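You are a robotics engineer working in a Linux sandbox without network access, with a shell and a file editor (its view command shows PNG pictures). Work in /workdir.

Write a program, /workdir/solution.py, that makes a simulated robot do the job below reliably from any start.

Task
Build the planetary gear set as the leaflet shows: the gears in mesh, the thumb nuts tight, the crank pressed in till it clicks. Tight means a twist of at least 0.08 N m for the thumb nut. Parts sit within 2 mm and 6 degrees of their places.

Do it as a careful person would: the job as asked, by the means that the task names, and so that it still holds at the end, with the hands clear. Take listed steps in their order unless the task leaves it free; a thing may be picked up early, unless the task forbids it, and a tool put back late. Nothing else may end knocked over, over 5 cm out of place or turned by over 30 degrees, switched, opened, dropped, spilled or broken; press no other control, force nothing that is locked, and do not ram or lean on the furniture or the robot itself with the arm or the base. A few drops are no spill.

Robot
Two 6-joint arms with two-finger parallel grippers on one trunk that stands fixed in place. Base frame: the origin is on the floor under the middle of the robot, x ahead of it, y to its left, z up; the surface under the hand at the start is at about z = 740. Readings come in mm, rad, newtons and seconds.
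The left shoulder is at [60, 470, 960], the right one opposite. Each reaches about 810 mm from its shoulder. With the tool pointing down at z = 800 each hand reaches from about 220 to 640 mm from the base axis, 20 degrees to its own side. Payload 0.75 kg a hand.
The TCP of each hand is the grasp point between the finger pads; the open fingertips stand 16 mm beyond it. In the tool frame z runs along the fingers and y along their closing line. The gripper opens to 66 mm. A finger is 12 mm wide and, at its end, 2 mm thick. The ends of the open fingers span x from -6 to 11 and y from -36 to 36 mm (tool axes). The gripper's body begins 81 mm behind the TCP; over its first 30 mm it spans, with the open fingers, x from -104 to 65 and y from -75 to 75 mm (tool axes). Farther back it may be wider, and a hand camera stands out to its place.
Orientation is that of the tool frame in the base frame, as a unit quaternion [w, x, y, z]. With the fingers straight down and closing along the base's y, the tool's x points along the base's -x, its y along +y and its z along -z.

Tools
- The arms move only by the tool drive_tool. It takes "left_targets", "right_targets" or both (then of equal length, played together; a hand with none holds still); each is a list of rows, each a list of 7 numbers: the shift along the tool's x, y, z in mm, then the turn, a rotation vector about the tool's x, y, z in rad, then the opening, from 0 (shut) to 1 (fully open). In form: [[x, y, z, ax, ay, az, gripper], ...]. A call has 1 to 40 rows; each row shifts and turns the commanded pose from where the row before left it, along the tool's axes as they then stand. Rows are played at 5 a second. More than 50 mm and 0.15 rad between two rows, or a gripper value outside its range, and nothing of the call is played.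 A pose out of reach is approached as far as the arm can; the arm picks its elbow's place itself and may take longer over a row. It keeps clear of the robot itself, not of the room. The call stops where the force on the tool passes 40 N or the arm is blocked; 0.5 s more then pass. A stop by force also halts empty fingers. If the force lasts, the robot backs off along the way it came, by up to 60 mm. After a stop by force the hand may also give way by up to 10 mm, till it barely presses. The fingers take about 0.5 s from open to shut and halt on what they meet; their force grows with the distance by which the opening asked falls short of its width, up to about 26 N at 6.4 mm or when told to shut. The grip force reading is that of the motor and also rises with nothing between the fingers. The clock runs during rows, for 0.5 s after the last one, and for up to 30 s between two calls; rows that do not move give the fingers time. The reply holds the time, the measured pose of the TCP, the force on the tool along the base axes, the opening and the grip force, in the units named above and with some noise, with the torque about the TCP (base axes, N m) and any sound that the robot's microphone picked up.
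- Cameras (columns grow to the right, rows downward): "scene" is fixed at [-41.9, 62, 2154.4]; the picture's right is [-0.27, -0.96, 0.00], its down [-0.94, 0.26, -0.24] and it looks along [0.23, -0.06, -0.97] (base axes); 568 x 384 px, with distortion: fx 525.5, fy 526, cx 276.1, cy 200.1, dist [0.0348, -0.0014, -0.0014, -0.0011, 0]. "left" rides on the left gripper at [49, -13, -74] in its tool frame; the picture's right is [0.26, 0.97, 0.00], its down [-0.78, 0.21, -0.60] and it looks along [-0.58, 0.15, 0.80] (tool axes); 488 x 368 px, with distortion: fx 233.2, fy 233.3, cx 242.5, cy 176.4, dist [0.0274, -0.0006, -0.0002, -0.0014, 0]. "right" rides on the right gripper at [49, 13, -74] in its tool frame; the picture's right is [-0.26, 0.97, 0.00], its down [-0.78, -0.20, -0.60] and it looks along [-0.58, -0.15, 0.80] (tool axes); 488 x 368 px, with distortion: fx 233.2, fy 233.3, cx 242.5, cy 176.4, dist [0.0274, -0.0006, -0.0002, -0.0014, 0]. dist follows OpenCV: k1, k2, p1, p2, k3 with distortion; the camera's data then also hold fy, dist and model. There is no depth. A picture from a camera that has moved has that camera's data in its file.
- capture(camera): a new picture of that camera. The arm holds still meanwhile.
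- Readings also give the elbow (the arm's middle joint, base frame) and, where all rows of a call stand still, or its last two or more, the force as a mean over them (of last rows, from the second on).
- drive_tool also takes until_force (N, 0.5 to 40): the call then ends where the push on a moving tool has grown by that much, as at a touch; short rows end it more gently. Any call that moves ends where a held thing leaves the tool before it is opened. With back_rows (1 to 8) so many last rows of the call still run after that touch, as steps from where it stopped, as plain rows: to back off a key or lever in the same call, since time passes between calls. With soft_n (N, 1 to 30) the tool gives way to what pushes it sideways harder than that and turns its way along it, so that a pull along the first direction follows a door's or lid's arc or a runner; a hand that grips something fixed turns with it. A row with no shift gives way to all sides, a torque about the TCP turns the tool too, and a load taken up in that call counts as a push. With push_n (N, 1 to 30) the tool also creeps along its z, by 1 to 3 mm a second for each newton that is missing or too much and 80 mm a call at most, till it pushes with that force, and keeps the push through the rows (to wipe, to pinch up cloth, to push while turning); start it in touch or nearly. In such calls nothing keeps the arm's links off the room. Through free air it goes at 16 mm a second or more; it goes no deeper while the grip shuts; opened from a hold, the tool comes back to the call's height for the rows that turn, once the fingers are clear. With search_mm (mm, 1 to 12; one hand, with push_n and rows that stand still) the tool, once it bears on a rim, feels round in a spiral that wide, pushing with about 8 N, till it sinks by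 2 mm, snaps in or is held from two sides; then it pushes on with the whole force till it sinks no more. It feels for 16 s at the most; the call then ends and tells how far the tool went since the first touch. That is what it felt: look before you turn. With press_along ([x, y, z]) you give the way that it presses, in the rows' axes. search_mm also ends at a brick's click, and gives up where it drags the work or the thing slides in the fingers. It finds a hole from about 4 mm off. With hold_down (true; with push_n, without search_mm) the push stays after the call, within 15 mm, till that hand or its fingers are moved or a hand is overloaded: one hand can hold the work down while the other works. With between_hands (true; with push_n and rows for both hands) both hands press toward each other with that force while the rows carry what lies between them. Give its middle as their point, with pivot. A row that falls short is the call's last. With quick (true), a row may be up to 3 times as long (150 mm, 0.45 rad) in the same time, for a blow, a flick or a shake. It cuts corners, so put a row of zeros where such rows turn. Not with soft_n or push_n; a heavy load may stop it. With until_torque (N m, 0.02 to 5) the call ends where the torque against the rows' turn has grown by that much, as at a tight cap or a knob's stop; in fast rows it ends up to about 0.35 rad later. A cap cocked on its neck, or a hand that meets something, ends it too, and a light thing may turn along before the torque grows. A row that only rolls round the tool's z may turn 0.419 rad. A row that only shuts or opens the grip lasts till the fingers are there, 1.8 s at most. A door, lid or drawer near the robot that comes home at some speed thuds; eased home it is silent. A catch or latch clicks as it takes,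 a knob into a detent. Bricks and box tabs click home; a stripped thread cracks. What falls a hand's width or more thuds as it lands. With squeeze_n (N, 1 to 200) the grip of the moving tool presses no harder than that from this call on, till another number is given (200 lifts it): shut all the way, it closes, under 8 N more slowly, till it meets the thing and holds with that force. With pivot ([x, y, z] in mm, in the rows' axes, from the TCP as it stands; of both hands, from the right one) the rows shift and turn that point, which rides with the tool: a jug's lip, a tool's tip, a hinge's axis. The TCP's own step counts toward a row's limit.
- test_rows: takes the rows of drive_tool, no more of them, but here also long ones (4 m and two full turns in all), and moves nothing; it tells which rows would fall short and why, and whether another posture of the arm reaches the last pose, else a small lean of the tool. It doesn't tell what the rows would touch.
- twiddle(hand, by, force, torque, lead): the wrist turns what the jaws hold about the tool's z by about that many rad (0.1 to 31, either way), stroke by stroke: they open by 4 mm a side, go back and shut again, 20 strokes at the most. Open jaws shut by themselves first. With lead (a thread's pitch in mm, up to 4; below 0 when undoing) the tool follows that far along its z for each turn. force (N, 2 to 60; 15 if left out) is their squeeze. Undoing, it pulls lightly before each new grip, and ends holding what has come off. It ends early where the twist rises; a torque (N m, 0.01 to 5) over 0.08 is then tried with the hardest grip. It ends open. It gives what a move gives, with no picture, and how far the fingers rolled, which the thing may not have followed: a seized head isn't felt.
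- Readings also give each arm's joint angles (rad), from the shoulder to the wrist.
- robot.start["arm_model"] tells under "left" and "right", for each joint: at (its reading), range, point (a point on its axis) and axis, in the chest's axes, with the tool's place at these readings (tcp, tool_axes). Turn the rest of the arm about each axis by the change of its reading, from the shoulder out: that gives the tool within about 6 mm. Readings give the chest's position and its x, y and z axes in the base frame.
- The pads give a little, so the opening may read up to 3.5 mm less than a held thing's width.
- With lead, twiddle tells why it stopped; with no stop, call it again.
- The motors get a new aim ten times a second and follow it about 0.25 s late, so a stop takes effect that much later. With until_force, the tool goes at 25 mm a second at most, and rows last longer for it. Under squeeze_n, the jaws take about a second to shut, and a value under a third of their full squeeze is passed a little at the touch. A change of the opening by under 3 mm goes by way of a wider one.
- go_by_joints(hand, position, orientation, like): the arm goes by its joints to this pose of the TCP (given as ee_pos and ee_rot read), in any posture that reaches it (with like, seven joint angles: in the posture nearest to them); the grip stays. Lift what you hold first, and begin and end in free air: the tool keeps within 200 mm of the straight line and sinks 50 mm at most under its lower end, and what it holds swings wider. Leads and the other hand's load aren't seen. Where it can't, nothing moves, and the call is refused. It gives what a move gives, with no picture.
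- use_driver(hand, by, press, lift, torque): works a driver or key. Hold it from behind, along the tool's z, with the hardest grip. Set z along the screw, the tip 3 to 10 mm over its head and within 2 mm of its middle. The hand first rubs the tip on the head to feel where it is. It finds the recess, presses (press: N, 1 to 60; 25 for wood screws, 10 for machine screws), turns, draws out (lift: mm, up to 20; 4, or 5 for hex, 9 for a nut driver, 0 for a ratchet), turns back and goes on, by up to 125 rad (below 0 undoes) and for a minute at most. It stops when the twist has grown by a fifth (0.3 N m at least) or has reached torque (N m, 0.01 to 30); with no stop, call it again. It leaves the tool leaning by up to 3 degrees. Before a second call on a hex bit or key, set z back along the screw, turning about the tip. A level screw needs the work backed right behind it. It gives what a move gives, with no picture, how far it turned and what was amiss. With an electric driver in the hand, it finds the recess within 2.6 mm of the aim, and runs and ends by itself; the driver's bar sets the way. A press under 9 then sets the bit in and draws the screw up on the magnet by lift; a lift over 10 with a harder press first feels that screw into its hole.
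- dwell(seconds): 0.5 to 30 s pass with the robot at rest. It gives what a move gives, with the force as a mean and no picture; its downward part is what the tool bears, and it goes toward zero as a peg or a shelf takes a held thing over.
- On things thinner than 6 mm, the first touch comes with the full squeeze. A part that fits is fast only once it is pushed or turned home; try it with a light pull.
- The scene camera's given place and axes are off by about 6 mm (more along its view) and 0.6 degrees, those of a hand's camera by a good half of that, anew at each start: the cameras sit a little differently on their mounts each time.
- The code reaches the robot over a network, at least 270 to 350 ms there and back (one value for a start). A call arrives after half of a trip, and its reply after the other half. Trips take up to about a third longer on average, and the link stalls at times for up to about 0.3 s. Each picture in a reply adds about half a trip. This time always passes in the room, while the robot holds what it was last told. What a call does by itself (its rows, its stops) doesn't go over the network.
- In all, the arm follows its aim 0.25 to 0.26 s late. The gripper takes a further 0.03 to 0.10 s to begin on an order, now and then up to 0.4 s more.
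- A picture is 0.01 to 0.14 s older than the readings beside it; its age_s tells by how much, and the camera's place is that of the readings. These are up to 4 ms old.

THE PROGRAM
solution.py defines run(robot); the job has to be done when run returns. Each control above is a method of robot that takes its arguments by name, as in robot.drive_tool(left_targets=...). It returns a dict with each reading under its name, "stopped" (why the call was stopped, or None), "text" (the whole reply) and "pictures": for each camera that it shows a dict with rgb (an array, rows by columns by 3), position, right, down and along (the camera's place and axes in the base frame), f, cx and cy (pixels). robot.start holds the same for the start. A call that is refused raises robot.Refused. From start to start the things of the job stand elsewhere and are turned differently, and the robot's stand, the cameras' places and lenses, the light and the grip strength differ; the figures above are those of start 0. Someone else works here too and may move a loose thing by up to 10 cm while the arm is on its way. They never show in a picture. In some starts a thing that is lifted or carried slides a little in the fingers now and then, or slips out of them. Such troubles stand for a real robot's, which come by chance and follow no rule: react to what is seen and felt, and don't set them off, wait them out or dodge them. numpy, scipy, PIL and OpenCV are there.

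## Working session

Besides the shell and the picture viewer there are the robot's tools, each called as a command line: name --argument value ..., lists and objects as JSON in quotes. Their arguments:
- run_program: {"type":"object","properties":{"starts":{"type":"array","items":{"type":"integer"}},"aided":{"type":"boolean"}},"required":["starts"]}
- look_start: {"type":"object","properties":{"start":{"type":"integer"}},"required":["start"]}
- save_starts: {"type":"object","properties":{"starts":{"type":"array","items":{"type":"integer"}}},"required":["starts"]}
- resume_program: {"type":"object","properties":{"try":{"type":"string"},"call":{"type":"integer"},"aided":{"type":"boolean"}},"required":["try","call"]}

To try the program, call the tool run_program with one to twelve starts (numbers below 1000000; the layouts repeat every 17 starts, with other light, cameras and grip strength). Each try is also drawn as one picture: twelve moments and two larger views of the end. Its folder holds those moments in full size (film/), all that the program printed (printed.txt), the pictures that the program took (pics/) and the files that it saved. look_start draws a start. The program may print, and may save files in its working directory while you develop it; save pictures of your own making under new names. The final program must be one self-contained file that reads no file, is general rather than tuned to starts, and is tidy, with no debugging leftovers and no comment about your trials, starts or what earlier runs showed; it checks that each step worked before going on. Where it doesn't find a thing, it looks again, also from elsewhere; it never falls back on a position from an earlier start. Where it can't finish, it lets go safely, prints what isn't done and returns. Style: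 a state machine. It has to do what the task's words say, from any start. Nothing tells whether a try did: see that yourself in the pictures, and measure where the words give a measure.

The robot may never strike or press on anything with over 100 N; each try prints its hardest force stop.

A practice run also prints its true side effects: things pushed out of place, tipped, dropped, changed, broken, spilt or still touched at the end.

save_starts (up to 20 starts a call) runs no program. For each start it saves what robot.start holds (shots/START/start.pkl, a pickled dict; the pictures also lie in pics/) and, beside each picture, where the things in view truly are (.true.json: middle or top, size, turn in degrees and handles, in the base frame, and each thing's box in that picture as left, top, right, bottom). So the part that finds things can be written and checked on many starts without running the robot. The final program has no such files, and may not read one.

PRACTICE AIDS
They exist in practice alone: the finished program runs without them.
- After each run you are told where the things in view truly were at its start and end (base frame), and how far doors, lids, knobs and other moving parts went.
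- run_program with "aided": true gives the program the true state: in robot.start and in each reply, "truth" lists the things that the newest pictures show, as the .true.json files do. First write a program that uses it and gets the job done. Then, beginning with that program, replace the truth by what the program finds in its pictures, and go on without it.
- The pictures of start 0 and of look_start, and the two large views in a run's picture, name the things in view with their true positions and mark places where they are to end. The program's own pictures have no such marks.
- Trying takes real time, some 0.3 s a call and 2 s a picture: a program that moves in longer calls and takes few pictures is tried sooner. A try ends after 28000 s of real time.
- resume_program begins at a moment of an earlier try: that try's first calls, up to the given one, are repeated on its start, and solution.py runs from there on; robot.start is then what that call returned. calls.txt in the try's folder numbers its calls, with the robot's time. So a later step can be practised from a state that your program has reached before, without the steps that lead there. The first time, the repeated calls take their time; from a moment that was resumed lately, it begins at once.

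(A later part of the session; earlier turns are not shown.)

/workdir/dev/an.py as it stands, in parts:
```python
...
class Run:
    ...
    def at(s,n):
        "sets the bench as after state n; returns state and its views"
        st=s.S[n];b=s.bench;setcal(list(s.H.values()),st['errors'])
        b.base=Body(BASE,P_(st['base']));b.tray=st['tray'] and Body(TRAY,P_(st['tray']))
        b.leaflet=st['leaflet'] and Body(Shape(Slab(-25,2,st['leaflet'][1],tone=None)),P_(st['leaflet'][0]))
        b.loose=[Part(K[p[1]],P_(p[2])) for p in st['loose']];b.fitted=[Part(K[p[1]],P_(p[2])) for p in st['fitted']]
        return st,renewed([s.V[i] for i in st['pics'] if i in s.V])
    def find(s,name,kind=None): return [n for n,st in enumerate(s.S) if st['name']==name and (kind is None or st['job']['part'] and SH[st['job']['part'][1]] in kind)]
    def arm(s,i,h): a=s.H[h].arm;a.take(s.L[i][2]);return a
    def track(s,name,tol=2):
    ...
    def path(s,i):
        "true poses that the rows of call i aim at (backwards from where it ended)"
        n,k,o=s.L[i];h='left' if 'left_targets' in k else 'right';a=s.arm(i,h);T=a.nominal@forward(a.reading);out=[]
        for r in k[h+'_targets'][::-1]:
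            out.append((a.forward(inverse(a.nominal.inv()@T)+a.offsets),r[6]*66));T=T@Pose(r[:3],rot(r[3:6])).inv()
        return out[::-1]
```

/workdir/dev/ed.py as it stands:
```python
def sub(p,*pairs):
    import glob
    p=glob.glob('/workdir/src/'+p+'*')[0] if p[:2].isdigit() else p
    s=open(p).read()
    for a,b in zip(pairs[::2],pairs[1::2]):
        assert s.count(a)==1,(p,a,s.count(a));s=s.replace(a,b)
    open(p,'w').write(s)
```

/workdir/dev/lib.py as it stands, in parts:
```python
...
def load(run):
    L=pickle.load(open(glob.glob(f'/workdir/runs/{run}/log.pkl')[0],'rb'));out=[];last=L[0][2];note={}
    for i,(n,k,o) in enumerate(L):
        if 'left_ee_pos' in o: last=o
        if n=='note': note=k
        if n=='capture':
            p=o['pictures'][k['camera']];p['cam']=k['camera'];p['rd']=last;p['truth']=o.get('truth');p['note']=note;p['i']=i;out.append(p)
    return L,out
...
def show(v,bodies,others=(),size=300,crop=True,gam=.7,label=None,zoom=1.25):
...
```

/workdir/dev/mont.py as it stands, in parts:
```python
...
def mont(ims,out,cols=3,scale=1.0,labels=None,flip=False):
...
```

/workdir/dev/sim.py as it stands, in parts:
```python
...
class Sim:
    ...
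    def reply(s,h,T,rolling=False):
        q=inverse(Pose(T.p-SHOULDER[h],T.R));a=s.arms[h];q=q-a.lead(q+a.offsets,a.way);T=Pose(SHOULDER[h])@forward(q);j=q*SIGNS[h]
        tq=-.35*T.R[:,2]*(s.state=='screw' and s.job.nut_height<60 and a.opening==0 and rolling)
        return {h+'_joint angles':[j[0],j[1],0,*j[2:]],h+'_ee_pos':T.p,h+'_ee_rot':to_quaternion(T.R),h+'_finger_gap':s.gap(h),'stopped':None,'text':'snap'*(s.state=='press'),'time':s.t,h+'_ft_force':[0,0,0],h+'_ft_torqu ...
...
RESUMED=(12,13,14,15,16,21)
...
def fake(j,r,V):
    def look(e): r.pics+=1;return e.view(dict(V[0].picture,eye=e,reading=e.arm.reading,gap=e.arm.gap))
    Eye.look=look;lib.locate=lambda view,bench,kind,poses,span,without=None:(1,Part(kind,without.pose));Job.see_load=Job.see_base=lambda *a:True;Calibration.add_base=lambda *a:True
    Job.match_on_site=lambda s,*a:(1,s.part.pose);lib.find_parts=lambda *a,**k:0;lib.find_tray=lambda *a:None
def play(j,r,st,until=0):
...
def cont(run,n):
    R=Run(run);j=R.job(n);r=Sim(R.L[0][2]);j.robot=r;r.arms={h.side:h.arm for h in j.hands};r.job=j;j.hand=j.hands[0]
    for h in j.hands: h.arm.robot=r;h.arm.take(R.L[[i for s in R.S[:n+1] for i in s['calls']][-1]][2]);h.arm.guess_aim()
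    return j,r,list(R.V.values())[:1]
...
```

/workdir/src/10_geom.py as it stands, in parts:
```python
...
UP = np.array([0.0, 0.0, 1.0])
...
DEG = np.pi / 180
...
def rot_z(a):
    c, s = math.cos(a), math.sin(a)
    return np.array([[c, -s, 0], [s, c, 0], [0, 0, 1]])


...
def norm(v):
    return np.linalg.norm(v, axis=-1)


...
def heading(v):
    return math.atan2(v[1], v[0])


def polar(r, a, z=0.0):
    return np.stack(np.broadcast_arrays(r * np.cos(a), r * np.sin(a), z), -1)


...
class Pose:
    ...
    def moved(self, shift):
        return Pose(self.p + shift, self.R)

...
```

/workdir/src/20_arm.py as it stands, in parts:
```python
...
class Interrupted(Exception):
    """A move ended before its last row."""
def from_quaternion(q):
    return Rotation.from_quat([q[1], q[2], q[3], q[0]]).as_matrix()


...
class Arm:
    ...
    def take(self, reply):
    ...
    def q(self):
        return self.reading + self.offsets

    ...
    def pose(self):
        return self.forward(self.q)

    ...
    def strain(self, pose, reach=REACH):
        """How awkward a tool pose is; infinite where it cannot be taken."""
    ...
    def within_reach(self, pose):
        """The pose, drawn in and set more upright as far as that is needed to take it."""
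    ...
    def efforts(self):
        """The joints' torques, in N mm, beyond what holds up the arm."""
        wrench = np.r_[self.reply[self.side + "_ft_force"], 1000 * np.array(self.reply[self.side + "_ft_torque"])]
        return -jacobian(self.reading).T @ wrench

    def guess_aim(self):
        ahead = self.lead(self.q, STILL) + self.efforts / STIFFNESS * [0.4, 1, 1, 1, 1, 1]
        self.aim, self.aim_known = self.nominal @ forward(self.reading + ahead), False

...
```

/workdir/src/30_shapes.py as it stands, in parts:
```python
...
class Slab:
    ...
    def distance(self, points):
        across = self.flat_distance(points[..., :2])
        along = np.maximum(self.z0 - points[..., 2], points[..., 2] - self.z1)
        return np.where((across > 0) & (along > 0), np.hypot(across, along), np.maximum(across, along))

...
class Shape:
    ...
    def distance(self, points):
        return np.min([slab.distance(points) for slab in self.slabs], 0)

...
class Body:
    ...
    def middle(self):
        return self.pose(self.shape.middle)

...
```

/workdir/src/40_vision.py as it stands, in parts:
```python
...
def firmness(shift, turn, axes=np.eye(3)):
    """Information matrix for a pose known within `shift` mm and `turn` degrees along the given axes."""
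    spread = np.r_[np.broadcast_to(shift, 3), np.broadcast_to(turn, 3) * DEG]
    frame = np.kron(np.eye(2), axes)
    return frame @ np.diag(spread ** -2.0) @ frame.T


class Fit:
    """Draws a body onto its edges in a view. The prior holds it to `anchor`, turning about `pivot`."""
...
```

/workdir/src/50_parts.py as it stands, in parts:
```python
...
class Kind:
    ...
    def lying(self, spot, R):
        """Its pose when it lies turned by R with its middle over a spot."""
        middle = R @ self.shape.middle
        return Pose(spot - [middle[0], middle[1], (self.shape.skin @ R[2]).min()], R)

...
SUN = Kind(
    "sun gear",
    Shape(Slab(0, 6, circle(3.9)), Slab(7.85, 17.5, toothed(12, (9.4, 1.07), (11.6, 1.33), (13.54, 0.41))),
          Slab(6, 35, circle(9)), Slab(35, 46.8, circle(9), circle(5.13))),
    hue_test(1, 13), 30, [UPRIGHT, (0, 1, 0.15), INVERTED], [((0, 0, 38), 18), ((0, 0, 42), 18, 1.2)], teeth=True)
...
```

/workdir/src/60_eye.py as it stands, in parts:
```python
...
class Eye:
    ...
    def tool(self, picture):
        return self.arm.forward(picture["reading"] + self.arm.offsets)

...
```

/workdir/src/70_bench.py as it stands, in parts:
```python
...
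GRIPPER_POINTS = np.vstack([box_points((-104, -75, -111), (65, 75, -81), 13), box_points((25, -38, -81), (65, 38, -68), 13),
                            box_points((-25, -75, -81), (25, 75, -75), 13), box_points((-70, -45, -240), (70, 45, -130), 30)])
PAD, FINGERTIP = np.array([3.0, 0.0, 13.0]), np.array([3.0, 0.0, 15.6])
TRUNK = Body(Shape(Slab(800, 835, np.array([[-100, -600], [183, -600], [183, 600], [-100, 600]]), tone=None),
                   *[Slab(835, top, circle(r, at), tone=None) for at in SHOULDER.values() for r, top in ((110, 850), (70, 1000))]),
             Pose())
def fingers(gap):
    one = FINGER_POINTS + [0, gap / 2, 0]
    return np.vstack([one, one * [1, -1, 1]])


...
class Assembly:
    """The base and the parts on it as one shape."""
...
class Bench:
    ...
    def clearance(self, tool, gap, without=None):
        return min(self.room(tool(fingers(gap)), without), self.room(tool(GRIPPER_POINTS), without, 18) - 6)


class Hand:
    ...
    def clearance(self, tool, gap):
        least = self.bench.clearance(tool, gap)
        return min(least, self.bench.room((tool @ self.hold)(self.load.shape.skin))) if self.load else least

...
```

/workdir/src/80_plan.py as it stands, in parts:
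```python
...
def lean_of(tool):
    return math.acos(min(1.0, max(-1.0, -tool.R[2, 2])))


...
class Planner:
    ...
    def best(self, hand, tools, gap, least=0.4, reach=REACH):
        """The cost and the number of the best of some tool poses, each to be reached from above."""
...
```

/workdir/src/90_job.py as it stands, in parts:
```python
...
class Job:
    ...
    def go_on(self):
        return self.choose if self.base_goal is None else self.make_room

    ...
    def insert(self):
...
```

```bash
cd /workdir && cat > /tmp/t4.py <<'E'
import sys; sys.path.insert(0,'dev')
from an import *
R=Run('022_start65')
print([(j['range']) for j in R.L[0][2]['arm_model']['right']['joints']] if 'joints' in R.L[0][2]['arm_model']['right'] else R.L[0][2]['arm_model']['right'])
for n in range(113,124):
    st,V=R.at(n);h=st['job']['hand']
    for i in st['calls']:
        o=R.L[i][2];a=R.arm(i,h)
        print(n,R.L[i][0][:5],len(R.L[i][1].get(h+'_targets',[])),a.reading,o[h+'_joint angles'][2],[l for l in o['text'].split('\n') if ':' not in l[:22] or 'reach' in l or 'stop' in l][:3])
print(a.offsets)
print('--- sun fall')
for n in range(56,61):
    st,V=R.at(n);h=st['job']['hand'];sun=[p for p in R.bench.loose if p.kind is SUN][0]
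    for i in st['calls']:
        if R.L[i][0]!='drive_tool': continue
        P=R.path(i);print(n,st['name'],h,P[0][0].p.round(),P[-1][0].p.round(),'min d %.0f'%min(min(sun.distance(T(fingers(g))).min(),sun.distance(T(GRIPPER_POINTS)).min()) for T,g in P),[l for l in R.L[i][2]['text'].split('\n') if 'heard' in l])
R.track('roller')
E
python /tmp/t4.py; python dev/brief.py 022_start66:106-124
```

```text
{'at': [0.7018, 0.10873, 0.0, 1.56085, 0.00052, 1.49226, 0.70145], 'range': [[-3.05433, 3.05433], [-1.81514, 1.22173], [0.0, 0.0], [0.03491, 3.10669], [-3.05433, 3.05433], [-1.8326, 2.19911], [-3.05433, 3.05433]], 'point': [[60.0, -470.0, -48.1], [60.0, -470.0, 0.0], [60.0, -470.0, 0.0], [130.1, -410.8, 291.8], [282.1, -282.3, 272.0], [358.1, -218.0, 262.2], [356.4, -219.4, 157.4]], 'axis': [[0.0, 0.0, 1.0], [-0.6455, 0.7637, 0.0], [0.0, 0.0, 0.0], [-0.6455, 0.7637, 0.0], [0.76, 0.6424, -0.0986], [-0.6455, 0.7637, 0.0004], [-0.0158, -0.0128, -0.9998]], 'slides': [False, False, False, False, False, False, False], 'tcp': [355.0, -220.6, 62.5], 'tool_axes': [[-0.9999, 0.0006, 0.015], [0.0004, 0.9999, -0.0128], [-0.015, -0.0128, -0.9998]]}
113 drive 40 [ 1.2   1.15  0.76 -0.33  2.1   2.71] 0.0 ["right joints allow a turn about the tool's z of: [0.349, -5.76]"]
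114 drive 11 [ 1.25  1.06  1.   -0.5   1.89  2.9 ] 0.0 ["right hand out of reach, approached as far as the arm can: row 8 (row 8: the arm would meet the robot's body; short by 8.0 mm and 0.0 rad)", "right joints allow a turn about the tool's z of: [0.0, 0.0]"]
115 drive 17 [ 1.29  1.05  0.94 -0.5   2.01  2.77] 0.0 ["right hand out of reach, approached as far as the arm can: row 15 (row 15: the arm would meet the robot's body; short by 4.0 mm and 0.0 rad)", "right joints allow a turn about the tool's z of: [0.0, -2.443]"]
116 drive 15 [ 1.27  1.07  0.92 -0.5   2.06  2.75] 0.0 ["right joints allow a turn about the tool's z of: [0.175, -3.491]"]
116 go_by 0 [ 1.26  1.07  0.92 -0.5   2.06  2.74] 0.0 []
117 drive 11 [ 1.25  1.06  1.01 -0.49  1.89  2.9 ] 0.0 ["right hand out of reach, approached as far as the arm can: row 8 (row 8: the arm would meet the robot's body; short by 9.0 mm and 0.0 rad)", "right joints allow a turn about the tool's z of: [0.0, 0.0]"]
118 drive 17 [ 1.29  1.06  0.92 -0.5   2.02  2.77] 0.0 ["right hand out of reach, approached as far as the arm can: row 15 (row 15: the arm would meet the robot's body; short by 4.0 mm and 0.0 rad)", "right joints allow a turn about the tool's z of: [0.0, -2.269]"]
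119 drive 15 [ 1.29  0.99  0.89 -0.54  2.2   2.65] 0.0 ['right hand out of reach, approached as far as the arm can: row 6 (row 6: joint 5 at its end (1 is at the shoulder); short by 6.0 mm and 0.0 rad)', "right joints allow a turn about the tool's z of: [0.349, -5.585]"]
120 drive 11 [ 1.28  1.06  0.91 -0.49  1.98  2.78] 0.0 ["right joints allow a turn about the tool's z of: [0.175, -3.665]"]
120 go_by 0 [ 1.28  1.06  0.91 -0.49  1.98  2.78] 0.0 []
121 drive 11 [ 1.28  1.01  1.   -0.48  1.91  2.88] 0.0 ["right hand out of reach, approached as far as the arm can: row 8 (row 8: the arm would meet the robot's body; short by 8.0 mm and 0.0 rad)", "right joints allow a turn about the tool's z of: [0.0, 0.0]"]
122 drive 15 [ 1.27  1.07  0.93 -0.5   2.06  2.72] 0.0 ["right joints allow a turn about the tool's z of: [0.175, -3.491]"]
122 go_by 0 [ 1.27  1.07  0.93 -0.49  2.06  2.72] 0.0 []
123 drive 11 [ 1.27  1.01  1.01 -0.48  1.94  2.82] 0.0 ["right hand out of reach, approached as far as the arm can: row 8 (row 8: the arm would meet the robot's body; short by 8.0 mm and 0.0 rad)", "right joints allow a turn about the tool's z of: [0.175, -3.491]", 'stops so far: 1, the hardest at 41 N']
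[-0.    0.    0.    0.02 -0.08  0.03]
--- sun fall
56 inspect left [434.   6. 787.] [435.   5. 850.] min d 95 []
59 approach left [438.   4. 859.] [293. 160. 815.] min d 24 []
60 grasp left [294. 158. 817.] [294. 159. 771.] min d 30 []
60 grasp left [293. 159. 770.] [293. 159. 770.] min d 30 []
60 grasp left [293. 159. 770.] [293. 159. 770.] min d 30 []
roller [537.  -6. 750.]#-1-69 [404.  64. 750.]#-1-51 [285. 161. 750.]#-1-60 [424.   7. 796.]#52-53 [426.   5. 792.]#54-54 [426.   5. 788.]#54-54 [426.   5. 782.]#54-54 [426.   5. 777.]#54-54 [426.   5. 772.]#54-54 [426.   5. 770.]#54-126 [330. -54. 800.]#61-62 [329. -51. 791.]#63-63 [330. -54. 791.]#63-63 [329. -53. 793.]#63-63 [330. -55. 795.]#63-63 [330. -54. 785.]#63-63 [330. -54. 780.]#63-63 [330. -54. 776.]#63-63 [330. -54. 771.]#63-126 [ 428. -106.  800.]#70-71 [ 427. -109.  790.]#72-72 [ 429. -108.  790.]#72-72 [ 430. -108.  792.]#72-72 [ 430. -109.  786.]#72-72 [ 430. -109.  780.]#72-72 [ 429. -108.  776.]#72-72 [ 429. -109.  771.]#72-126
022_start66 106:tick_off(0s) 
107:choose(sun l 0s) 108:approach(12s loc0.00,0.00) 109:look_around(10s) 
110:choose(sun l 0s) 111:plan_relay(0s) 112:approach(14s loc0.66,0.61) 113:grasp(11s) 114:carry(5s) 115:set_down(6s load0.30) 
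116:choose(sun l 0s) 117:approach(11s loc0.87,0.81) 118:grasp(6s) 119:carry(9s) 120:sight(0s load0.63 b0.68) 121:insert(27s peck1 rock1 h-0.1) 122:release(2s) 123:inspect(3s b0.67 site0.64@0.2) 124:tick_off(0s)
```

```bash
cd /workdir && cat > /tmp/t5.py <<'E'
import sys; sys.path.insert(0,'dev')
from an import *
rows=[]
for d in sorted(glob.glob('runs/01[789]*')+glob.glob('runs/02[02]*')):
    if not os.path.exists(d+'/log.pkl'): continue
    L=pickle.load(open(d+'/log.pkl','rb'));best=None
    for i,(n,k,o) in enumerate(L):
        if n!='drive_tool': continue
        h='left' if 'left_targets' in k else 'right';T=Pose(o[h+'_ee_pos'],from_quaternion(o[h+'_ee_rot']))
        oor=[l for l in o['text'].split('\n') if 'out of reach' in l]
        if T.p[0]>380 and not oor: continue
        D=TRUNK.distance(T(GRIPPER_POINTS));r=(D.min().round(),d[5:],h[0],T.p.round(),'lean%.0f'%(lean_of(T)/DEG),GRIPPER_POINTS[D.argmin()].round(),T(GRIPPER_POINTS)[D.argmin()].round(),'f%.0f'%TRUNK.distance(T(fingers(o[h+'_finger_gap']))).min())
        if oor: print('OOR',*r,oor[0][60:130])
        elif best is None or r[0]<best[0]: best=r
    rows.append(best)
for r in sorted(rows,key=lambda r:r[0])[:16]: print(*r)
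E
python /tmp/t5.py
```

```text
OOR 2.0 022_start65 r [279. -98. 797.] lean54 [  17.  -75. -111.] [185.  -8. 830.] f39 ow 8 (row 8: the arm would meet the robot's body; short by 8.0 mm and 
OOR -15.0 022_start65 r [261. -90. 824.] lean57 [  65.  -75. -111.] [166.  25. 820.] f23 ow 15 (row 15: the arm would meet the robot's body; short by 4.0 mm an
OOR 2.0 022_start65 r [ 278. -102.  796.] lean54 [  17.  -75. -111.] [185. -11. 831.] f39 ow 8 (row 8: the arm would meet the robot's body; short by 9.0 mm and 
OOR -15.0 022_start65 r [260. -88. 824.] lean57 [  65.  -75. -111.] [165.  27. 820.] f23 ow 15 (row 15: the arm would meet the robot's body; short by 4.0 mm an
OOR 26.0 022_start65 r [256. -94. 885.] lean61 [ 65. -75. -81.] [168.  -5. 861.] f53 ow 6 (row 6: joint 5 at its end (1 is at the shoulder); short by 6.0 m
OOR -5.0 022_start65 r [268. -86. 820.] lean52 [  65.  -75. -111.] [177.  32. 823.] f32 ow 8 (row 8: the arm would meet the robot's body; short by 8.0 mm and 
OOR -7.0 022_start65 r [267. -96. 822.] lean54 [  65.  -75. -111.] [175.  21. 822.] f31 ow 8 (row 8: the arm would meet the robot's body; short by 8.0 mm and 
-12.0 022_start65 r [264. -99. 825.] lean59 [  65.  -75. -111.] [171.  17. 819.] f28
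-9.0 018_start41 l [ 265. -117.  761.] lean15 [ 65. -75. -81.] [174. -53. 824.] f32
-9.0 022_start66 l [247. 204. 765.] lean26 [ 65.  75. -81.] [174. 291. 825.] f37
-5.0 019_start43 l [ 260. -164.  778.] lean30 [ 65. -75. -81.] [178. -79. 826.] f42
-2.0 018_start48 l [ 257. -111.  776.] lean24 [ 25. -75. -75.] [182. -56. 832.] f35
-2.0 019_start60 l [ 264. -111.  774.] lean15 [-104.   75.  -81.] [181.   5. 826.] f42
0.0 017_start29 r [ 273. -107.  759.] lean2 [-104.   75.  -81.] [183. -12. 835.] f41
0.0 017_start32 r [ 253. -120.  760.] lean1 [ 65.  38. -68.] [183. -93. 829.] f37
1.0 017_start37 l [259. -77. 759.] lean2 [ 65. -75. -81.] [ 178. -140.  836.] f39
4.0 017_start25 r [254. 100. 771.] lean12 [ 12.  75. -75.] [186.  50. 836.] f19
4.0 020_start55 r [277. -92. 760.] lean1 [-104.   75.  -81.] [184.  -1. 838.] f46
5.0 018_start38 l [279.  62. 794.] lean38 [  65.   75. -101.] [188. -41. 830.] f48
5.0 020_start54 l [269.  99. 761.] lean1 [ 65. -75. -81.] [171. 122. 840.] f41
5.0 020_start59 r [254.  98. 770.] lean11 [-12.  75. -75.] [185.  56. 840.] f19
5.0 020_start61 r [ 276. -353.  772.] lean20 [ 65. -75. -91.] [ 188. -272.  834.] f41
5.0 020_start64 r [ 276. -109.  760.] lean2 [ 65.  75. -81.] [ 177. -126.  840.] f42
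```

```bash
cd /workdir && python dev/brief.py 022_start73:116-200 022_start69:167-179 022_start70:186-198 && cat > /tmp/t6.py <<'E'
import sys; sys.path.insert(0,'dev')
from an import *
run,ns=sys.argv[1].split(':');R=Run(run)
for n in map(int,ns.split(',')):
    st,V=R.at(n);h=st['job']['hand'];site=np.array(st['step'][0][1]);B=R.bench.base.pose;print(n,st['name'],h,R.H[h].arm.offsets)
    for i in sorted(st['calls']+st['pics']):
        if R.L[i][0]=='capture':
            T=R.L[i][2]['truth'];b=[t for t in T if t['name']=='gear set base'];c=[t for t in T if t['name']=='thumb nut' and norm((t['centre']-B(site))[:2])<15]
            print('      pic',[(t['centre'],t.get('turn',t.get('yaw')),t.get('tilt')) for t in b+c]);continue
        a=R.arm(i,h);d=a.pose(PAD*UP)-B(site);print('   ',d.round(1),'tool',(a.pose.R.T@d*[1,1,0]).round(1)[:2],'q6 %.2f gap %.1f tq %.0f lean %.1f'%(a.q[5],a.gap,a.efforts[5],lean_of(a.pose)/DEG),a.reply[h+'_ft_force'],(a.reply['stopped'] or '')[:60])
E
python /tmp/t6.py 022_start73:168,170,174,178
```

```text
022_start73 116:grasp(6s) 117:carry(4s) 118:sight(0s load0.53 b0.61) 119:insert(13s peck1 rock0 h-0.7) 120:release(2s) 121:inspect(3s b0.59 site0.50@0.1) 122:examine(19s b0.62,0.69 site0.92@0.8) 123:tick_off(0s) 
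124:choose(sle l 0s) 125:approach(11s loc0.88) 126:grasp(8s) 127:carry(5s) 128:sight(0s load0.50 b0.57) 129:insert(15s peck1 rock0 h1.2) 130:release(2s) 131:inspect(3s b0.54,0.54,0.54,0.54 site0.40@0.2) 132:examine(4s b0.60 site0.79@0.3) 133:tick_off(0s) 
134:choose(sle l 0s) 135:approach(5s loc0.75,0.76) 136:grasp(9s) 137:carry(5s) 138:sight(0s load0.56 b0.54,0.54,0.54,0.55) 139:insert(17s peck1 rock0 h-1.0) 140:release(2s) 141:inspect(3s b0.47,0.47,0.48,0.48 site0.50@0.2) 142:examine(5s b0.57 site0.85@0.4) 143:tick_off(0s) 
144:choose(spi r 0s) 145:approach(12s loc0.95) 146:grasp(10s) 147:carry(6s) 148:sight(0s load0.91 b0.59) 149:insert(13s peck1 rock0 h0.5) 150:release(2s) 151:inspect(3s b0.70 site0.86@0.1) 152:tick_off(0s) 
153:choose(nut l 0s) 154:approach(14s loc0.77,0.76) 155:grasp(11s) 156:carry(4s) 157:sight(0s load0.67 b0.58) 158:insert(10s peck1 rock0 h0.0) 159:start_nut(0s) 160:screw(113s b0.50,0.50,0.47,0.48,0.49,0.49,0.48,0.26,0.47 str0000001 t nut59.5) 161:inspect(2s b0.57 site0.59@0.0) 162:tick_off(0s) 
163:choose(nut l 0s) 164:approach(7s loc0.67,0.67) 165:grasp(9s) 166:carry(6s) 167:sight(0s load0.66 b0.56) 168:insert(10s peck1 rock0 h0.3) 169:start_nut(0s) 170:screw(16s b0.40,0.40,0.39,0.36 str0 t nut65.9) 171:inspect(2s b0.43,0.43,0.44,0.47 site0.31@0.8) 172:examine(10s b0.58 site0.65@6.6) 173:return_to_nut(12s) 174:screw(17s b0.42,0.42,0.43,0.43,0.41,0.41,0.39,0.32 str0 t nut65.2) 175:inspect(2s b0.43,0.43,0.44,0.43 site0.46@0.7) 176:examine(45s b0.55,0.55,0.54,0.54,0.69,0.62,0.69 site0.53@5.8) 177:return_to_nut(15s) 178:screw(4s b0.41,0.41,0.40,0.37) 179:inspect(2s b0.44,0.44,0.43,0.44 site0.44@0.8) 180:examine(20s b0.62,0.74 site0.66@5.5) 181:return_to_nut(15s) 182:screw(33s b0.45,0.45,0.40,0.36,0.41,0.41,0.42,0.43,0.42 str00 t nut63.0) 183:inspect(2s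 b0.46,0.47,0.46,0.47 site0.55@0.3) 184:examine(7s b0.62 site0.58@3.0) 185:return_to_nut(8s) 186:screw(4s b0.41,0.42,0.38,0.38) 187:inspect(2s b0.47,0.48,0.50,0.48 site0.52@0.3) 188:examine(19s b0.55,0.55,0.54,0.55,0.69 site0.77@2.8) 189:return_to_nut(15s) 190:screw(19s b0.44,0.44,0.40,0.43,0.40,0.40,0.40,0.39 str0 t nut61.4) 191:inspect(2s b0.50,0.50,0.50,0.51 site0.44@0.2) 192:examine(9s b0.60 site0.71@2.3) 193:return_to_nut(11s) 194:screw(4s b0.41,0.39,0.38,0.40) 195:inspect(2s b0.50,0.50,0.50,0.50 site0.43@0.2) 196:examine(19s b0.60,0.70 site0.73@2.7) 197:return_to_nut(15s) 198:screw(40s b0.44,0.44,0.42,0.44,0.42,0.42,0.46,0.38 str01 t nut60.2) 199:inspect(4s b0.50,0.50,0.50,0.49 site0.73@0.3) 200:tick_off(0s)
022_start69 167:approach(13s loc1.00) 168:grasp(5s) 169:carry(4s) 170:sight(0s load0.82 b0.78) 171:insert(17s peck1 rock0 h0.5) 172:start_nut(0s) 173:screw(111s b0.66,0.64,0.67,0.66,0.66,0.64 str0000000 t nut59.4) 174:inspect(2s b0.70 site0.82@0.1) 175:examine(5s b0.85 site0.83@-0.0) 176:return_to_nut(12s) 177:screw(17s b0.71 str1 t nut59.5) 178:inspect(2s b0.71 site0.81@0.1) 179:tick_off(0s)
022_start70 186:set_down(6s load0.81) 
187:choose(nut l 0s) 188:approach(5s loc0.86) 189:grasp(8s) 190:carry(4s) 191:sight(0s load0.81 b0.79) 192:insert(18s peck1 rock2 h4.6) 193:carry(7s) 194:sight(0s load0.77 b0.79) 195:insert(11s peck1 rock0 h0.9) 196:start_nut(0s) 197:screw(119s b0.63,0.63,0.66,0.65,0.66,0.61 str0000001 t nut59.5) 198:inspect(2s b0.82 site0.69@0.0)
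168 insert left [-0.   -0.    0.01  0.01 -0.02 -0.03]
    [-0.7  0.2 80.5] tool [-0.4  0.9] q6 -2.74 gap 22.4 tq -128 lean 0.2 [2.1, -0.9, 2.7] 
    [-0.2  0.4 80.2] tool [-0.4  0.5] q6 -2.75 gap 22.4 tq -179 lean 0.3 [0.4, -0.7, -0.2] 
    [-0.4  0.8 75.3] tool [-0.8  0.7] q6 -2.75 gap 22.4 tq 3 lean 0.4 [1.0, 0.1, 6.3] 
170 screw left [-0.   -0.    0.01  0.01 -0.02 -0.03]
    [-0.5  0.8 75.3] tool [-0.8  0.8] q6 -2.75 gap 22.4 tq 22 lean 0.4 [0.9, -2.6, -1.6] 
    [-0.4  0.8 75.3] tool [-0.8  0.7] q6 -2.75 gap 22.4 tq -22 lean 0.4 [-7.8, 10.2, 5.5] 
    [-0.7  0.5 73.6] tool [-1.4  0.2] q6 2.74 gap 22.4 tq 124 lean 0.5 [3.6, -6.9, 9.6] 
    [-0.8  0.  73.7] tool [-1.3  0.8] q6 2.74 gap 32.2 tq -108 lean 0.6 [-0.4, 0.8, -0.1] 
    [-0.6  1.  73.4] tool [-1.5  0.9] q6 -2.74 gap 32.2 tq -51 lean 0.5 [0.8, -0.2, -1.3] 
      pic [([391.0, 37.0, 775.0], -85.0, 0)]
    [ 0.3  0.9 73.6] tool [-1.  -0.2] q6 -2.74 gap 32.2 tq 98 lean 0.3 [-0.1, -1.5, -1.5] 
174 screw left [-0.   -0.    0.01  0.01 -0.02 -0.03]
    [-0.1 -0.6 73.5] tool [0.6 0.4] q6 -2.75 gap 36.0 tq -108 lean 0.2 [0.7, -0.1, 2.5] 
      pic [([391.0, 37.0, 775.0], -85.0, 0)]
    [ 0.3 -0.3 72.9] tool [0.5 0.1] q6 -2.75 gap 22.8 tq 63 lean 0.2 [-0.5, 1.2, -0.1] 
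    [ 0.3 -0.4 72.8] tool [ 0.6 -0. ] q6 -2.75 gap 22.8 tq 11 lean 0.2 [-4.8, 6.1, 5.9] 
    [ 0.1 -0.5 71.9] tool [0.1 0.5] q6 2.74 gap 22.8 tq 85 lean 0.3 [-0.4, 0.1, 7.7] 
    [ 0.2 -1.1 71.5] tool [0.6 1.2] q6 2.75 gap 31.8 tq -100 lean 0.3 [0.7, -0.9, -0.7] 
    [ 0.2 -1.5 71.4] tool [1.7 0.3] q6 -2.73 gap 31.8 tq -119 lean 0.3 [7.6, -9.9, -1.5] 
      pic [([391.0, 36.0, 775.0], -85.0, 0)]
    [-0.1 -1.7 71.2] tool [2.  0.8] q6 -2.74 gap 31.8 tq 22 lean 0.4 [2.3, -3.1, -1.1] 
178 screw left [-0.   -0.    0.01  0.01 -0.02 -0.03]
    [-0.1  0.1 72.5] tool [0.1 0.1] q6 -2.75 gap 35.8 tq 90 lean 0.2 [0.4, -2.3, 3.3] 
      pic [([391.0, 36.0, 775.0], -85.0, 0)]
    [-0.1 -0.  72.1] tool [0.3 0.1] q6 -2.75 gap 31.8 tq -10 lean 0.3 [4.4, -6.6, -0.3] 
```

```bash
cd /workdir && cat > /tmp/t7.py <<'E'
import sys; sys.path.insert(0,'dev')
from an import *
ims=[]
for a in sys.argv[1:]:
    run,n=a.split(':');R=Run(run);st,V=R.at(int(n));b=R.bench
    ims.append(show(V[0],[Body(Assembly(b),b.base.pose)],size=640,crop=False,gam=1,label=a))
mont(ims,'v/a.png',2)
E
python /tmp/t7.py 022_start73:170 022_start73:178 022_start73:141 022_start69:173
```

```text
(no output)
```

View /workdir/v/a.png

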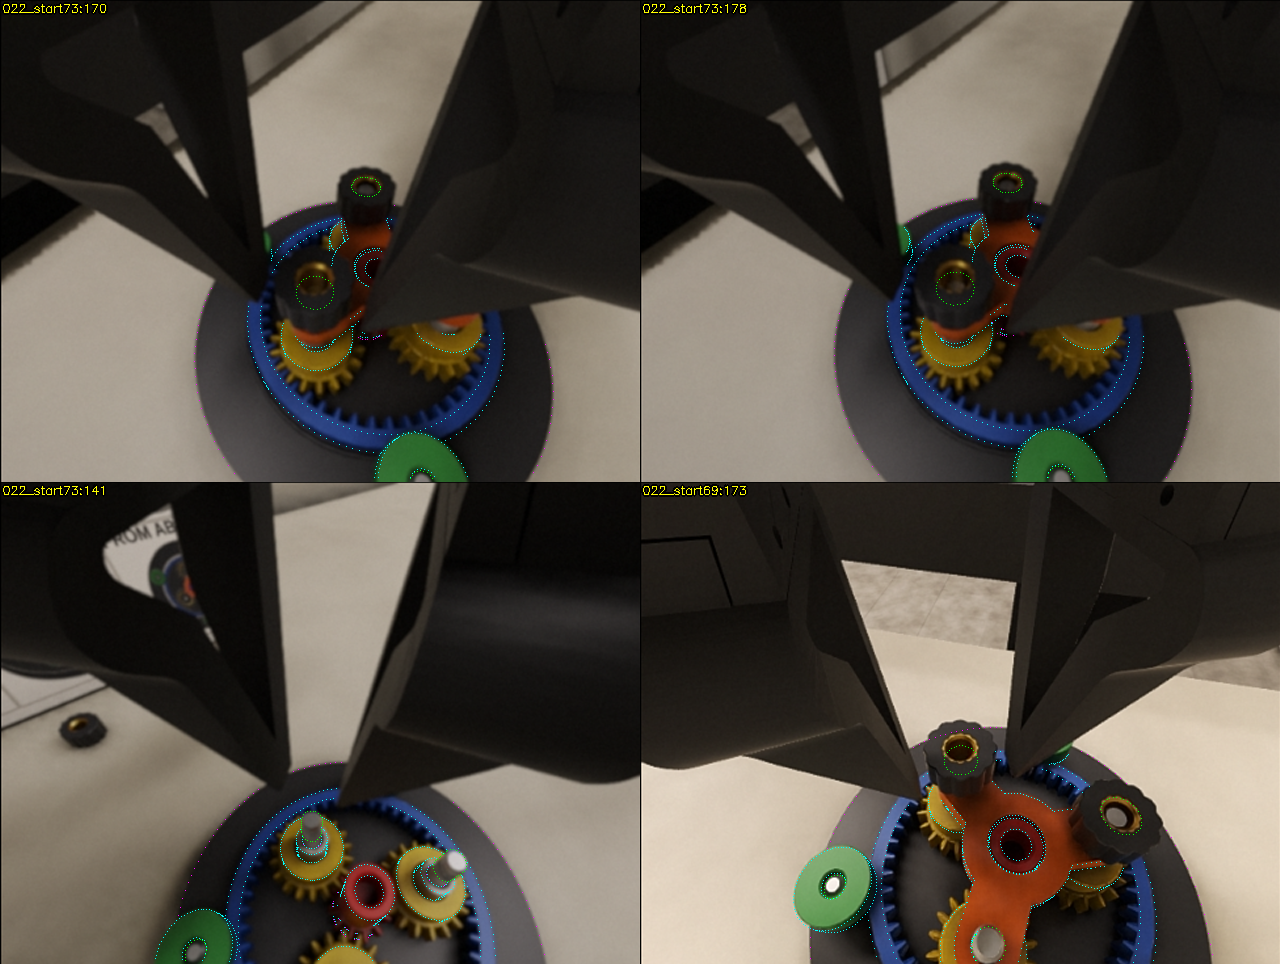

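```bash
cd /workdir && cat > /tmp/t8.py <<'E'
import sys; sys.path.insert(0,'dev')
from an import *
rng=np.random.default_rng(0)
for run in '022_start73','022_start69','022_start68':
    R=Run(run);Q=[]
    for n in R.find('screw')+R.find('sight')[::3]:
        st,V=R.at(n);b=R.bench;sh=Assembly(b);q=[]
        for k in range(12):
            pose=(b.base.pose@Pose(R=rot_z(rng.normal()*.2))).moved(polar(rng.uniform(6,30),rng.uniform(0,7)))
            f=Fit(V[0],Body(sh,pose),firmness((3,3,.5),(.15,.15,3)),b.loose,(6,4,3,2,1.5))
            if norm(f.pose.p-b.base.pose.p)>3: q.append(f.quality)
        Q.append('%s%.2f'%(st['name'][:2],max(q)))
    print(run,*Q)
E
OMP_NUM_THREADS=1 python /tmp/t8.py;python /tmp/t6.py 022_start69:173 | tail -22;  python /tmp/t6.py 022_start70:192
```

```text
022_start73 sc0.11 sc0.13 sc0.13 sc0.13 sc0.12 sc0.16 sc0.12 sc0.11 sc0.12 sc0.15 si0.13 si0.12 si0.09 si0.24 si0.12 si0.16 si0.14
022_start69 sc0.24 sc0.16 sc0.16 sc0.18 si0.18 si0.10 si0.26 si0.18 si0.16 si0.16 si0.17
022_start68 sc0.26 sc0.18 sc0.23 si0.14 si0.16 si0.18 si0.24 si0.27 si0.19 si0.19
    [-0.2 -0.6 68. ] tool [ 1.2 -0.2] q6 -0.24 gap 22.5 tq 131 lean 0.5 [0.0, -0.6, 9.7] 
    [-0.4 -0.5 68. ] tool [ 1.  -0.3] q6 -0.02 gap 22.5 tq 84 lean 0.4 [-4.6, -6.1, 8.3] 
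    [-0.5 -0.4 68. ] tool [ 1.  -0.3] q6 0.19 gap 22.5 tq 94 lean 0.4 [-3.8, -3.1, 8.2] 
    [-0.7 -0.2 67.9] tool [ 1.  -0.2] q6 0.40 gap 22.5 tq 64 lean 0.4 [-7.3, -7.6, 8.3] 
    [-0.7 -0.1 67.9] tool [ 0.9 -0.3] q6 0.61 gap 22.5 tq 101 lean 0.4 [-6.5, -7.1, 7.0] 
    [-0.7  0.1 67.8] tool [ 0.9 -0.2] q6 0.83 gap 22.5 tq 106 lean 0.4 [-6.7, -8.0, 6.3] 
    [-0.7  0.4 67.8] tool [ 0.8 -0.1] q6 1.03 gap 22.5 tq 59 lean 0.3 [-3.0, -2.4, 7.2] 
    [-0.8  0.6 67.8] tool [ 0.9 -0. ] q6 1.25 gap 22.3 tq 81 lean 0.3 [-2.9, -4.1, 6.9] 
    [-0.7  0.8 67.8] tool [0.9 0.1] q6 1.46 gap 22.3 tq 79 lean 0.2 [-2.9, -4.3, 5.5] 
    [-0.6  1.  67.7] tool [1.  0.2] q6 1.66 gap 22.3 tq 150 lean 0.2 [-3.1, -3.7, 7.0] 
    [-0.4  1.1 67.6] tool [1.  0.2] q6 1.87 gap 22.3 tq 206 lean 0.2 [-2.8, -3.7, 6.8] 
    [-0.5  1.2 67.6] tool [1.  0.1] q6 1.92 gap 22.3 tq 196 lean 0.2 [-1.6, -1.9, 4.7] 
    [-0.3  1.2 67.4] tool [1.  0.3] q6 1.97 gap 22.5 tq 233 lean 0.2 [-1.9, -2.3, 6.1] 
    [-0.3  1.2 67.3] tool [1.  0.2] q6 2.02 gap 22.5 tq 238 lean 0.2 [-1.8, -2.3, 5.5] 
    [-0.5  1.6 67.3] tool [1.4 0.3] q6 2.07 gap 22.5 tq 286 lean 0.3 [-1.7, -2.2, 5.6] 
    [-0.6  2.1 67.3] tool [2.  0.4] q6 2.12 gap 22.7 tq 286 lean 0.2 [-2.0, -1.8, 5.1] 
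    [-0.7  2.5 67.3] tool [2.5 0.3] q6 2.17 gap 22.7 tq 236 lean 0.3 [-4.7, -5.2, 3.7] 
    [-0.8  3.3 67.1] tool [3.4 0.5] q6 2.22 gap 22.5 tq 107 lean 0.3 [-2.1, -0.7, 4.1] 
    [-0.3  5.2 67.3] tool [5.6 0.5] q6 2.43 gap 22.0 tq 296 lean 0.6 [-5.4, -5.0, 2.1] 
    [-0.1  5.4 67.3] tool [5.9 0.5] q6 2.48 gap 21.8 tq 165 lean 0.6 [-0.9, -1.2, 3.0] 
    [ 1.4  6.6 67.2] tool [7.9 0.7] q6 2.68 gap 20.3 tq 299 lean 1.1 [4.1, 5.2, 3.5] 
    [ 1.7  6.6 67.3] tool [7.9 1. ] q6 2.68 gap 32.2 tq -45 lean 1.2 [-2.6, -2.6, -0.6] 
192 insert left [-0.01  0.01 -0.01  0.06  0.02  0.05]
    [-0.3  0.6 79.3] tool [-0.5  0. ] q6 -2.75 gap 22.1 tq -126 lean 0.1 [1.2, -1.7, 3.2] 
    [-0.4  1.  78.1] tool [-1.1  0.1] q6 -2.75 gap 22.1 tq 75 lean 0.0 [2.4, -4.0, -1.3] 
    [-0.2  0.9 77.9] tool [-0.8 -0.1] q6 -2.75 gap 22.1 tq 26 lean 0.1 [2.7, -2.2, 12.8] 
    [-0.2  0.9 77.9] tool [-1.3 -0.1] q6 -2.75 gap 22.1 tq -122 lean 0.2 [-0.8, 0.9, 7.7] 
    [-0.2  0.9 77.8] tool [-0.9 -0.3] q6 -2.75 gap 22.1 tq -19 lean 0.2 [-2.3, 2.9, 10.7] 
    [-0.3  1.  77.9] tool [-1.3  0. ] q6 -2.74 gap 22.1 tq -117 lean 0.2 [-3.6, 5.3, 4.9] 
```

```bash
cd /workdir && python - <<'E'
import sys; sys.path.insert(0,'dev')
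from ed import sub
sub('80','''            above = tools[k].moved(40 * UP)
            room = self.bench.clearance(tools[k], gap, self.part)
            if room > least and arm.strain(above, reach) < np.inf and self.bench.clearance(above.moved(30 * UP), gap, self.part) > least:
''','''            room = self.bench.clearance(tools[k], gap, self.part)
            way_up = (self.bench.clearance(tools[k].moved(rise * UP), gap, self.part) > least for rise in (35, 70))
            if room > least and arm.strain(tools[k].moved(40 * UP), reach) < np.inf and all(way_up):
''')
sub('20','''        self.clicked = False
        self.take(robot.start)''','''        self.clicked = False
        self.balks = []  # joint angles at which the arm would go no farther
        self.take(robot.start)''',
'''        return max(0, span - 570) / 20 + 0.15 * q[5] ** 2 + 0.5 * q[3] ** 2 + 2 * max(0, 0.7 - q[4])
''','''        balks = sum(np.abs(q - balk).max() < 0.3 for balk in self.balks)
        return max(0, span - 570) / 20 + 0.15 * q[5] ** 2 + 0.5 * q[3] ** 2 + 2 * max(0, 0.7 - q[4]) + 4 * balks
''','''                self.guess_aim()
                raise Interrupted("out of reach")''','''                self.balks.append(self.q)
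                self.guess_aim()
                raise Interrupted("out of reach")''')
sub('90','''self.approach if state == self.grasp else state''','''self.go_on() if state in (self.approach, self.grasp) else state''',
'''        if best.quality < 0.42:''','''        if best.quality < 0.33:''',
'''            view = hand.look(hand.arm.within_reach(tool.moved(25 * UP - 18 * tool.R[:, 2])), plan.opening)
''','''            hovers = [hand.arm.within_reach(tool.moved(shift)) for shift in (25 * UP - 18 * tool.R[:, 2], 40 * UP)]
            view = hand.look(max(hovers, key=lambda pose: min(3, hand.clearance(pose, plan.opening))), plan.opening)
''')
E
cat > /tmp/t2.py <<'E'
import sys; sys.path.insert(0,'dev')
from sim import *
run,n=sys.argv[1].split(':');rng=np.random.default_rng(int(n))
C=[cont(run,int(n)) for _ in range(12)]
for k,(j,r,V) in enumerate(C):
    p=[p for p in j.bench.loose if p.kind is SUN][0]
    while k:
        p.pose=SUN.lying(np.array([rng.uniform(205,640),rng.uniform(-50,420),740.]),rot_z(rng.uniform(0,7))@SUN.rests[1])
        if j.bench.room(p.pose(p.shape.skin),p)>1.5: break
for j,r,V in C:
    fake(j,r,V);p=[p for p in j.bench.loose if p.kind is SUN][0];print(p.middle.round(),round(heading(p.pose.R[:,2])/DEG),play(j,r,j.choose,8),flush=True)
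E
export OMP_NUM_THREADS=1; python /tmp/t2.py 022_start65:105 > /tmp/a1.txt & python /tmp/t2.py 022_start68:99 > /tmp/a2.txt; wait; cat /tmp/a1.txt /tmp/a2.txt
```

```text
[226.  62. 755.] 24 tick_off 12 t 56 cpu 6 [('plan_relay', 4), ('carry', 1)] su:r15> su:r49(6)
[483. 416. 752.] 129 tick_off 12 t 69 cpu 6 [('plan_relay', 4), ('carry', 1)] su:l14> su:r49(6)
[589. 204. 752.] -24 tick_off 12 t 94 cpu 67 [('plan_relay', 65), ('approach', 1)] su:l16> su:r1> su:r49(6)
[329. 211. 752.] 24 tick_off 12 t 69 cpu 7 [('plan_relay', 4), ('approach', 1)] su:l14> su:r49(6)
[292.  74. 752.] -139 tick_off 12 t 53 cpu 6 [('plan_relay', 5), ('carry', 1)] su:r12> su:r49(6)
[467. 320. 752.] 25 tick_off 12 t 71 cpu 6 [('plan_relay', 4), ('approach', 1)] su:l14> su:r49(6)
[468. 327. 752.] -118 tick_off 12 t 70 cpu 7 [('plan_relay', 4), ('carry', 1)] su:l14> su:r49(6)
[358.  53. 752.] 20 tick_off 12 t 58 cpu 6 [('plan_relay', 4), ('approach', 1)] su:r13> su:r49(6)
[352. 260. 752.] 179 tick_off 12 t 68 cpu 6 [('plan_relay', 4), ('approach', 1)] su:l18> su:r49(6)
[318. 212. 752.] 157 tick_off 12 t 67 cpu 6 [('plan_relay', 4), ('approach', 1)] su:l9> su:r49(6)
[463. 354. 752.] 73 tick_off 12 t 70 cpu 6 [('plan_relay', 4), ('carry', 1)] su:l14> su:r49(6)
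[553. -35. 752.] 86 tick_off 12 t 69 cpu 6 [('plan_relay', 4), ('approach', 1)] su:l33> su:r49(6)
Not fitted: 1 x planet gear
Not fitted: 1 x sun gear
Not fitted: 3 x spacer sleeve
Not fitted: 1 x spider plate
Not fitted: 3 x thumb nut
Not fitted: 1 x crank
[245. 230. 763.] 70 give_up 10 t 172 cpu 2 [('search_table', 2), ('choose', 0)] SEARCH_TABLE SEARCH_TABLE SEARCH_TABLE GIVE_UP
Not fitted: 1 x planet gear
Not fitted: 1 x sun gear
Not fitted: 3 x spacer sleeve
Not fitted: 1 x spider plate
Not fitted: 3 x thumb nut
Not fitted: 1 x crank
[330. 211. 752.] -82 give_up 10 t 172 cpu 2 [('search_table', 2), ('choose', 0)] SEARCH_TABLE SEARCH_TABLE SEARCH_TABLE GIVE_UP
Not fitted: 1 x planet gear
Not fitted: 1 x sun gear
Not fitted: 3 x spacer sleeve
Not fitted: 1 x spider plate
Not fitted: 3 x thumb nut
Not fitted: 1 x crank
[357. 390. 752.] -118 give_up 10 t 172 cpu 2 [('search_table', 2), ('choose', 0)] SEARCH_TABLE SEARCH_TABLE SEARCH_TABLE GIVE_UP
Not fitted: 1 x planet gear
Not fitted: 1 x sun gear
Not fitted: 3 x spacer sleeve
Not fitted: 1 x spider plate
Not fitted: 3 x thumb nut
Not fitted: 1 x crank
[542. -31. 752.] -150 give_up 10 t 172 cpu 2 [('search_table', 2), ('choose', 0)] SEARCH_TABLE SEARCH_TABLE SEARCH_TABLE GIVE_UP
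Not fitted: 1 x planet gear
Not fitted: 1 x sun gear
Not fitted: 3 x spacer sleeve
Not fitted: 1 x spider plate
Not fitted: 3 x thumb nut
Not fitted: 1 x crank
[511. 163. 752.] 87 give_up 10 t 172 cpu 2 [('search_table', 2), ('choose', 0)] SEARCH_TABLE SEARCH_TABLE SEARCH_TABLE GIVE_UP
Not fitted: 1 x planet gear
Not fitted: 1 x sun gear
Not fitted: 3 x spacer sleeve
Not fitted: 1 x spider plate
Not fitted: 3 x thumb nut
Not fitted: 1 x crank
[289. -18. 752.] -169 give_up 10 t 172 cpu 2 [('search_table', 2), ('choose', 0)] SEARCH_TABLE SEARCH_TABLE SEARCH_TABLE GIVE_UP
Not fitted: 1 x planet gear
Not fitted: 1 x sun gear
Not fitted: 3 x spacer sleeve
Not fitted: 1 x spider plate
Not fitted: 3 x thumb nut
Not fitted: 1 x crank
[221. 178. 752.] 89 give_up 10 t 172 cpu 2 [('search_table', 2), ('choose', 0)] SEARCH_TABLE SEARCH_TABLE SEARCH_TABLE GIVE_UP
Not fitted: 1 x planet gear
Not fitted: 1 x sun gear
Not fitted: 3 x spacer sleeve
Not fitted: 1 x spider plate
Not fitted: 3 x thumb nut
Not fitted: 1 x crank
[268. 318. 752.] -7 give_up 10 t 172 cpu 2 [('search_table', 2), ('choose', 0)] SEARCH_TABLE SEARCH_TABLE SEARCH_TABLE GIVE_UP
Not fitted: 1 x planet gear
Not fitted: 1 x sun gear
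Not fitted: 3 x spacer sleeve
Not fitted: 1 x spider plate
Not fitted: 3 x thumb nut
Not fitted: 1 x crank
[512.  53. 752.] 120 give_up 10 t 172 cpu 2 [('search_table', 2), ('choose', 0)] SEARCH_TABLE SEARCH_TABLE SEARCH_TABLE GIVE_UP
Not fitted: 1 x planet gear
Not fitted: 1 x sun gear
Not fitted: 3 x spacer sleeve
Not fitted: 1 x spider plate
Not fitted: 3 x thumb nut
Not fitted: 1 x crank
[321. 243. 752.] -114 give_up 10 t 172 cpu 2 [('search_table', 2), ('choose', 0)] SEARCH_TABLE SEARCH_TABLE SEARCH_TABLE GIVE_UP
Not fitted: 1 x planet gear
Not fitted: 1 x sun gear
Not fitted: 3 x spacer sleeve
Not fitted: 1 x spider plate
Not fitted: 3 x thumb nut
Not fitted: 1 x crank
[316. 206. 752.] -107 give_up 10 t 172 cpu 2 [('search_table', 2), ('choose', 0)] SEARCH_TABLE SEARCH_TABLE SEARCH_TABLE GIVE_UP
Not fitted: 1 x planet gear
Not fitted: 1 x sun gear
Not fitted: 3 x spacer sleeve
Not fitted: 1 x spider plate
Not fitted: 3 x thumb nut
Not fitted: 1 x crank
[445. 137. 752.] 2 give_up 10 t 172 cpu 2 [('search_table', 2), ('choose', 0)] SEARCH_TABLE SEARCH_TABLE SEARCH_TABLE GIVE_UP
```

```bash
cd /workdir && cat > /tmp/t2.py <<'E'
import sys; sys.path.insert(0,'dev')
from sim import *
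import builtins
C=[]
for s in sys.argv[1:]:
    rng=np.random.default_rng(int(s))
    for run in [d[5:] for d in sorted(glob.glob('runs/0*'))[::-1] if int(d.split('start')[1])%17==int(s) and int(d[5:8])>=17 and int(d[5:8]) not in RESUMED and os.path.exists(d+'/log.pkl')]:
        n=Run(run).find('choose',['sun'])
        if n: break
    for k in range(2):
        j,r,V=cont(run,n[0]-1);p=[p for p in j.bench.loose if p.kind is SUN][0];m=p.middle
        while 1:
            p.pose=SUN.lying(np.r_[m[:2],740]+polar(rng.uniform(50,110),rng.uniform(0,7)),rot_z(rng.uniform(0,7))@SUN.rests[1])
            if j.bench.room(p.pose(p.shape.skin),p)>1.5 and p.middle[0]>200: break
        C.append((s,j,r,V))
lib.print=lambda *a:0
for s,j,r,V in C:
    fake(j,r,V);p=[p for p in j.bench.loose if p.kind is SUN][0];print(s,p.middle.round(),round(heading(p.pose.R[:,2])/DEG),play(j,r,j.choose,8),flush=True)
E
export OMP_NUM_THREADS=1; (for a in "0 1 2" "3 4 5" "6 7 8"; do python /tmp/t2.py $a; done > /tmp/a1.txt) & (for a in "9 10 11" "12 13 14" "15 16"; do python /tmp/t2.py $a; done > /tmp/a2.txt); wait; cat /tmp/a1.txt /tmp/a2.txt
```

```text
Still running in the background as job /tmp/bash_jobs.1000/d24d71f97456 (pid 21097).
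```

```bash
cd /workdir && cat /tmp/a1.txt /tmp/a2.txt; ps aux | grep t2.py | head
```

```text
0 [218. 314. 752.] 106 give_up 11 t 137 cpu 661 [('plan_relay', 660), ('carry', 0)] su:l26> su:l11> su:l11> su:l11> su:l11> su:l11> su:l11> su:l11> su:l11> GIVE_UP
9 [554. 323. 752.] -28 tick_off 12 t 70 cpu 36 [('plan_relay', 33), ('carry', 1)] su:l14> su:r44(8)
9 [625. 138. 752.] 97 tick_off 12 t 69 cpu 40 [('plan_relay', 38), ('carry', 1)] su:l22> su:r44(8)
10 [281. 309. 752.] 62 tick_off 12 t 38 cpu 2 [('carry', 1), ('approach', 0)] su:l50(6)
10 [216. 177. 752.] 145 tick_off 12 t 56 cpu 7 [('plan_relay', 6), ('carry', 1)] su:l20> su:l49(6)
11 [201. 211. 752.] -29 give_up 11 t 140 cpu 571 [('plan_relay', 567), ('choose', 2)] su:l24> su:l4> su:l4> su:l4> su:l4> su:l4> su:l4> su:l4> su:l4> GIVE_UP
agent    21322  0.0  0.0   4320  2636 ?        S    10:19   0:00 grep t2.py
```

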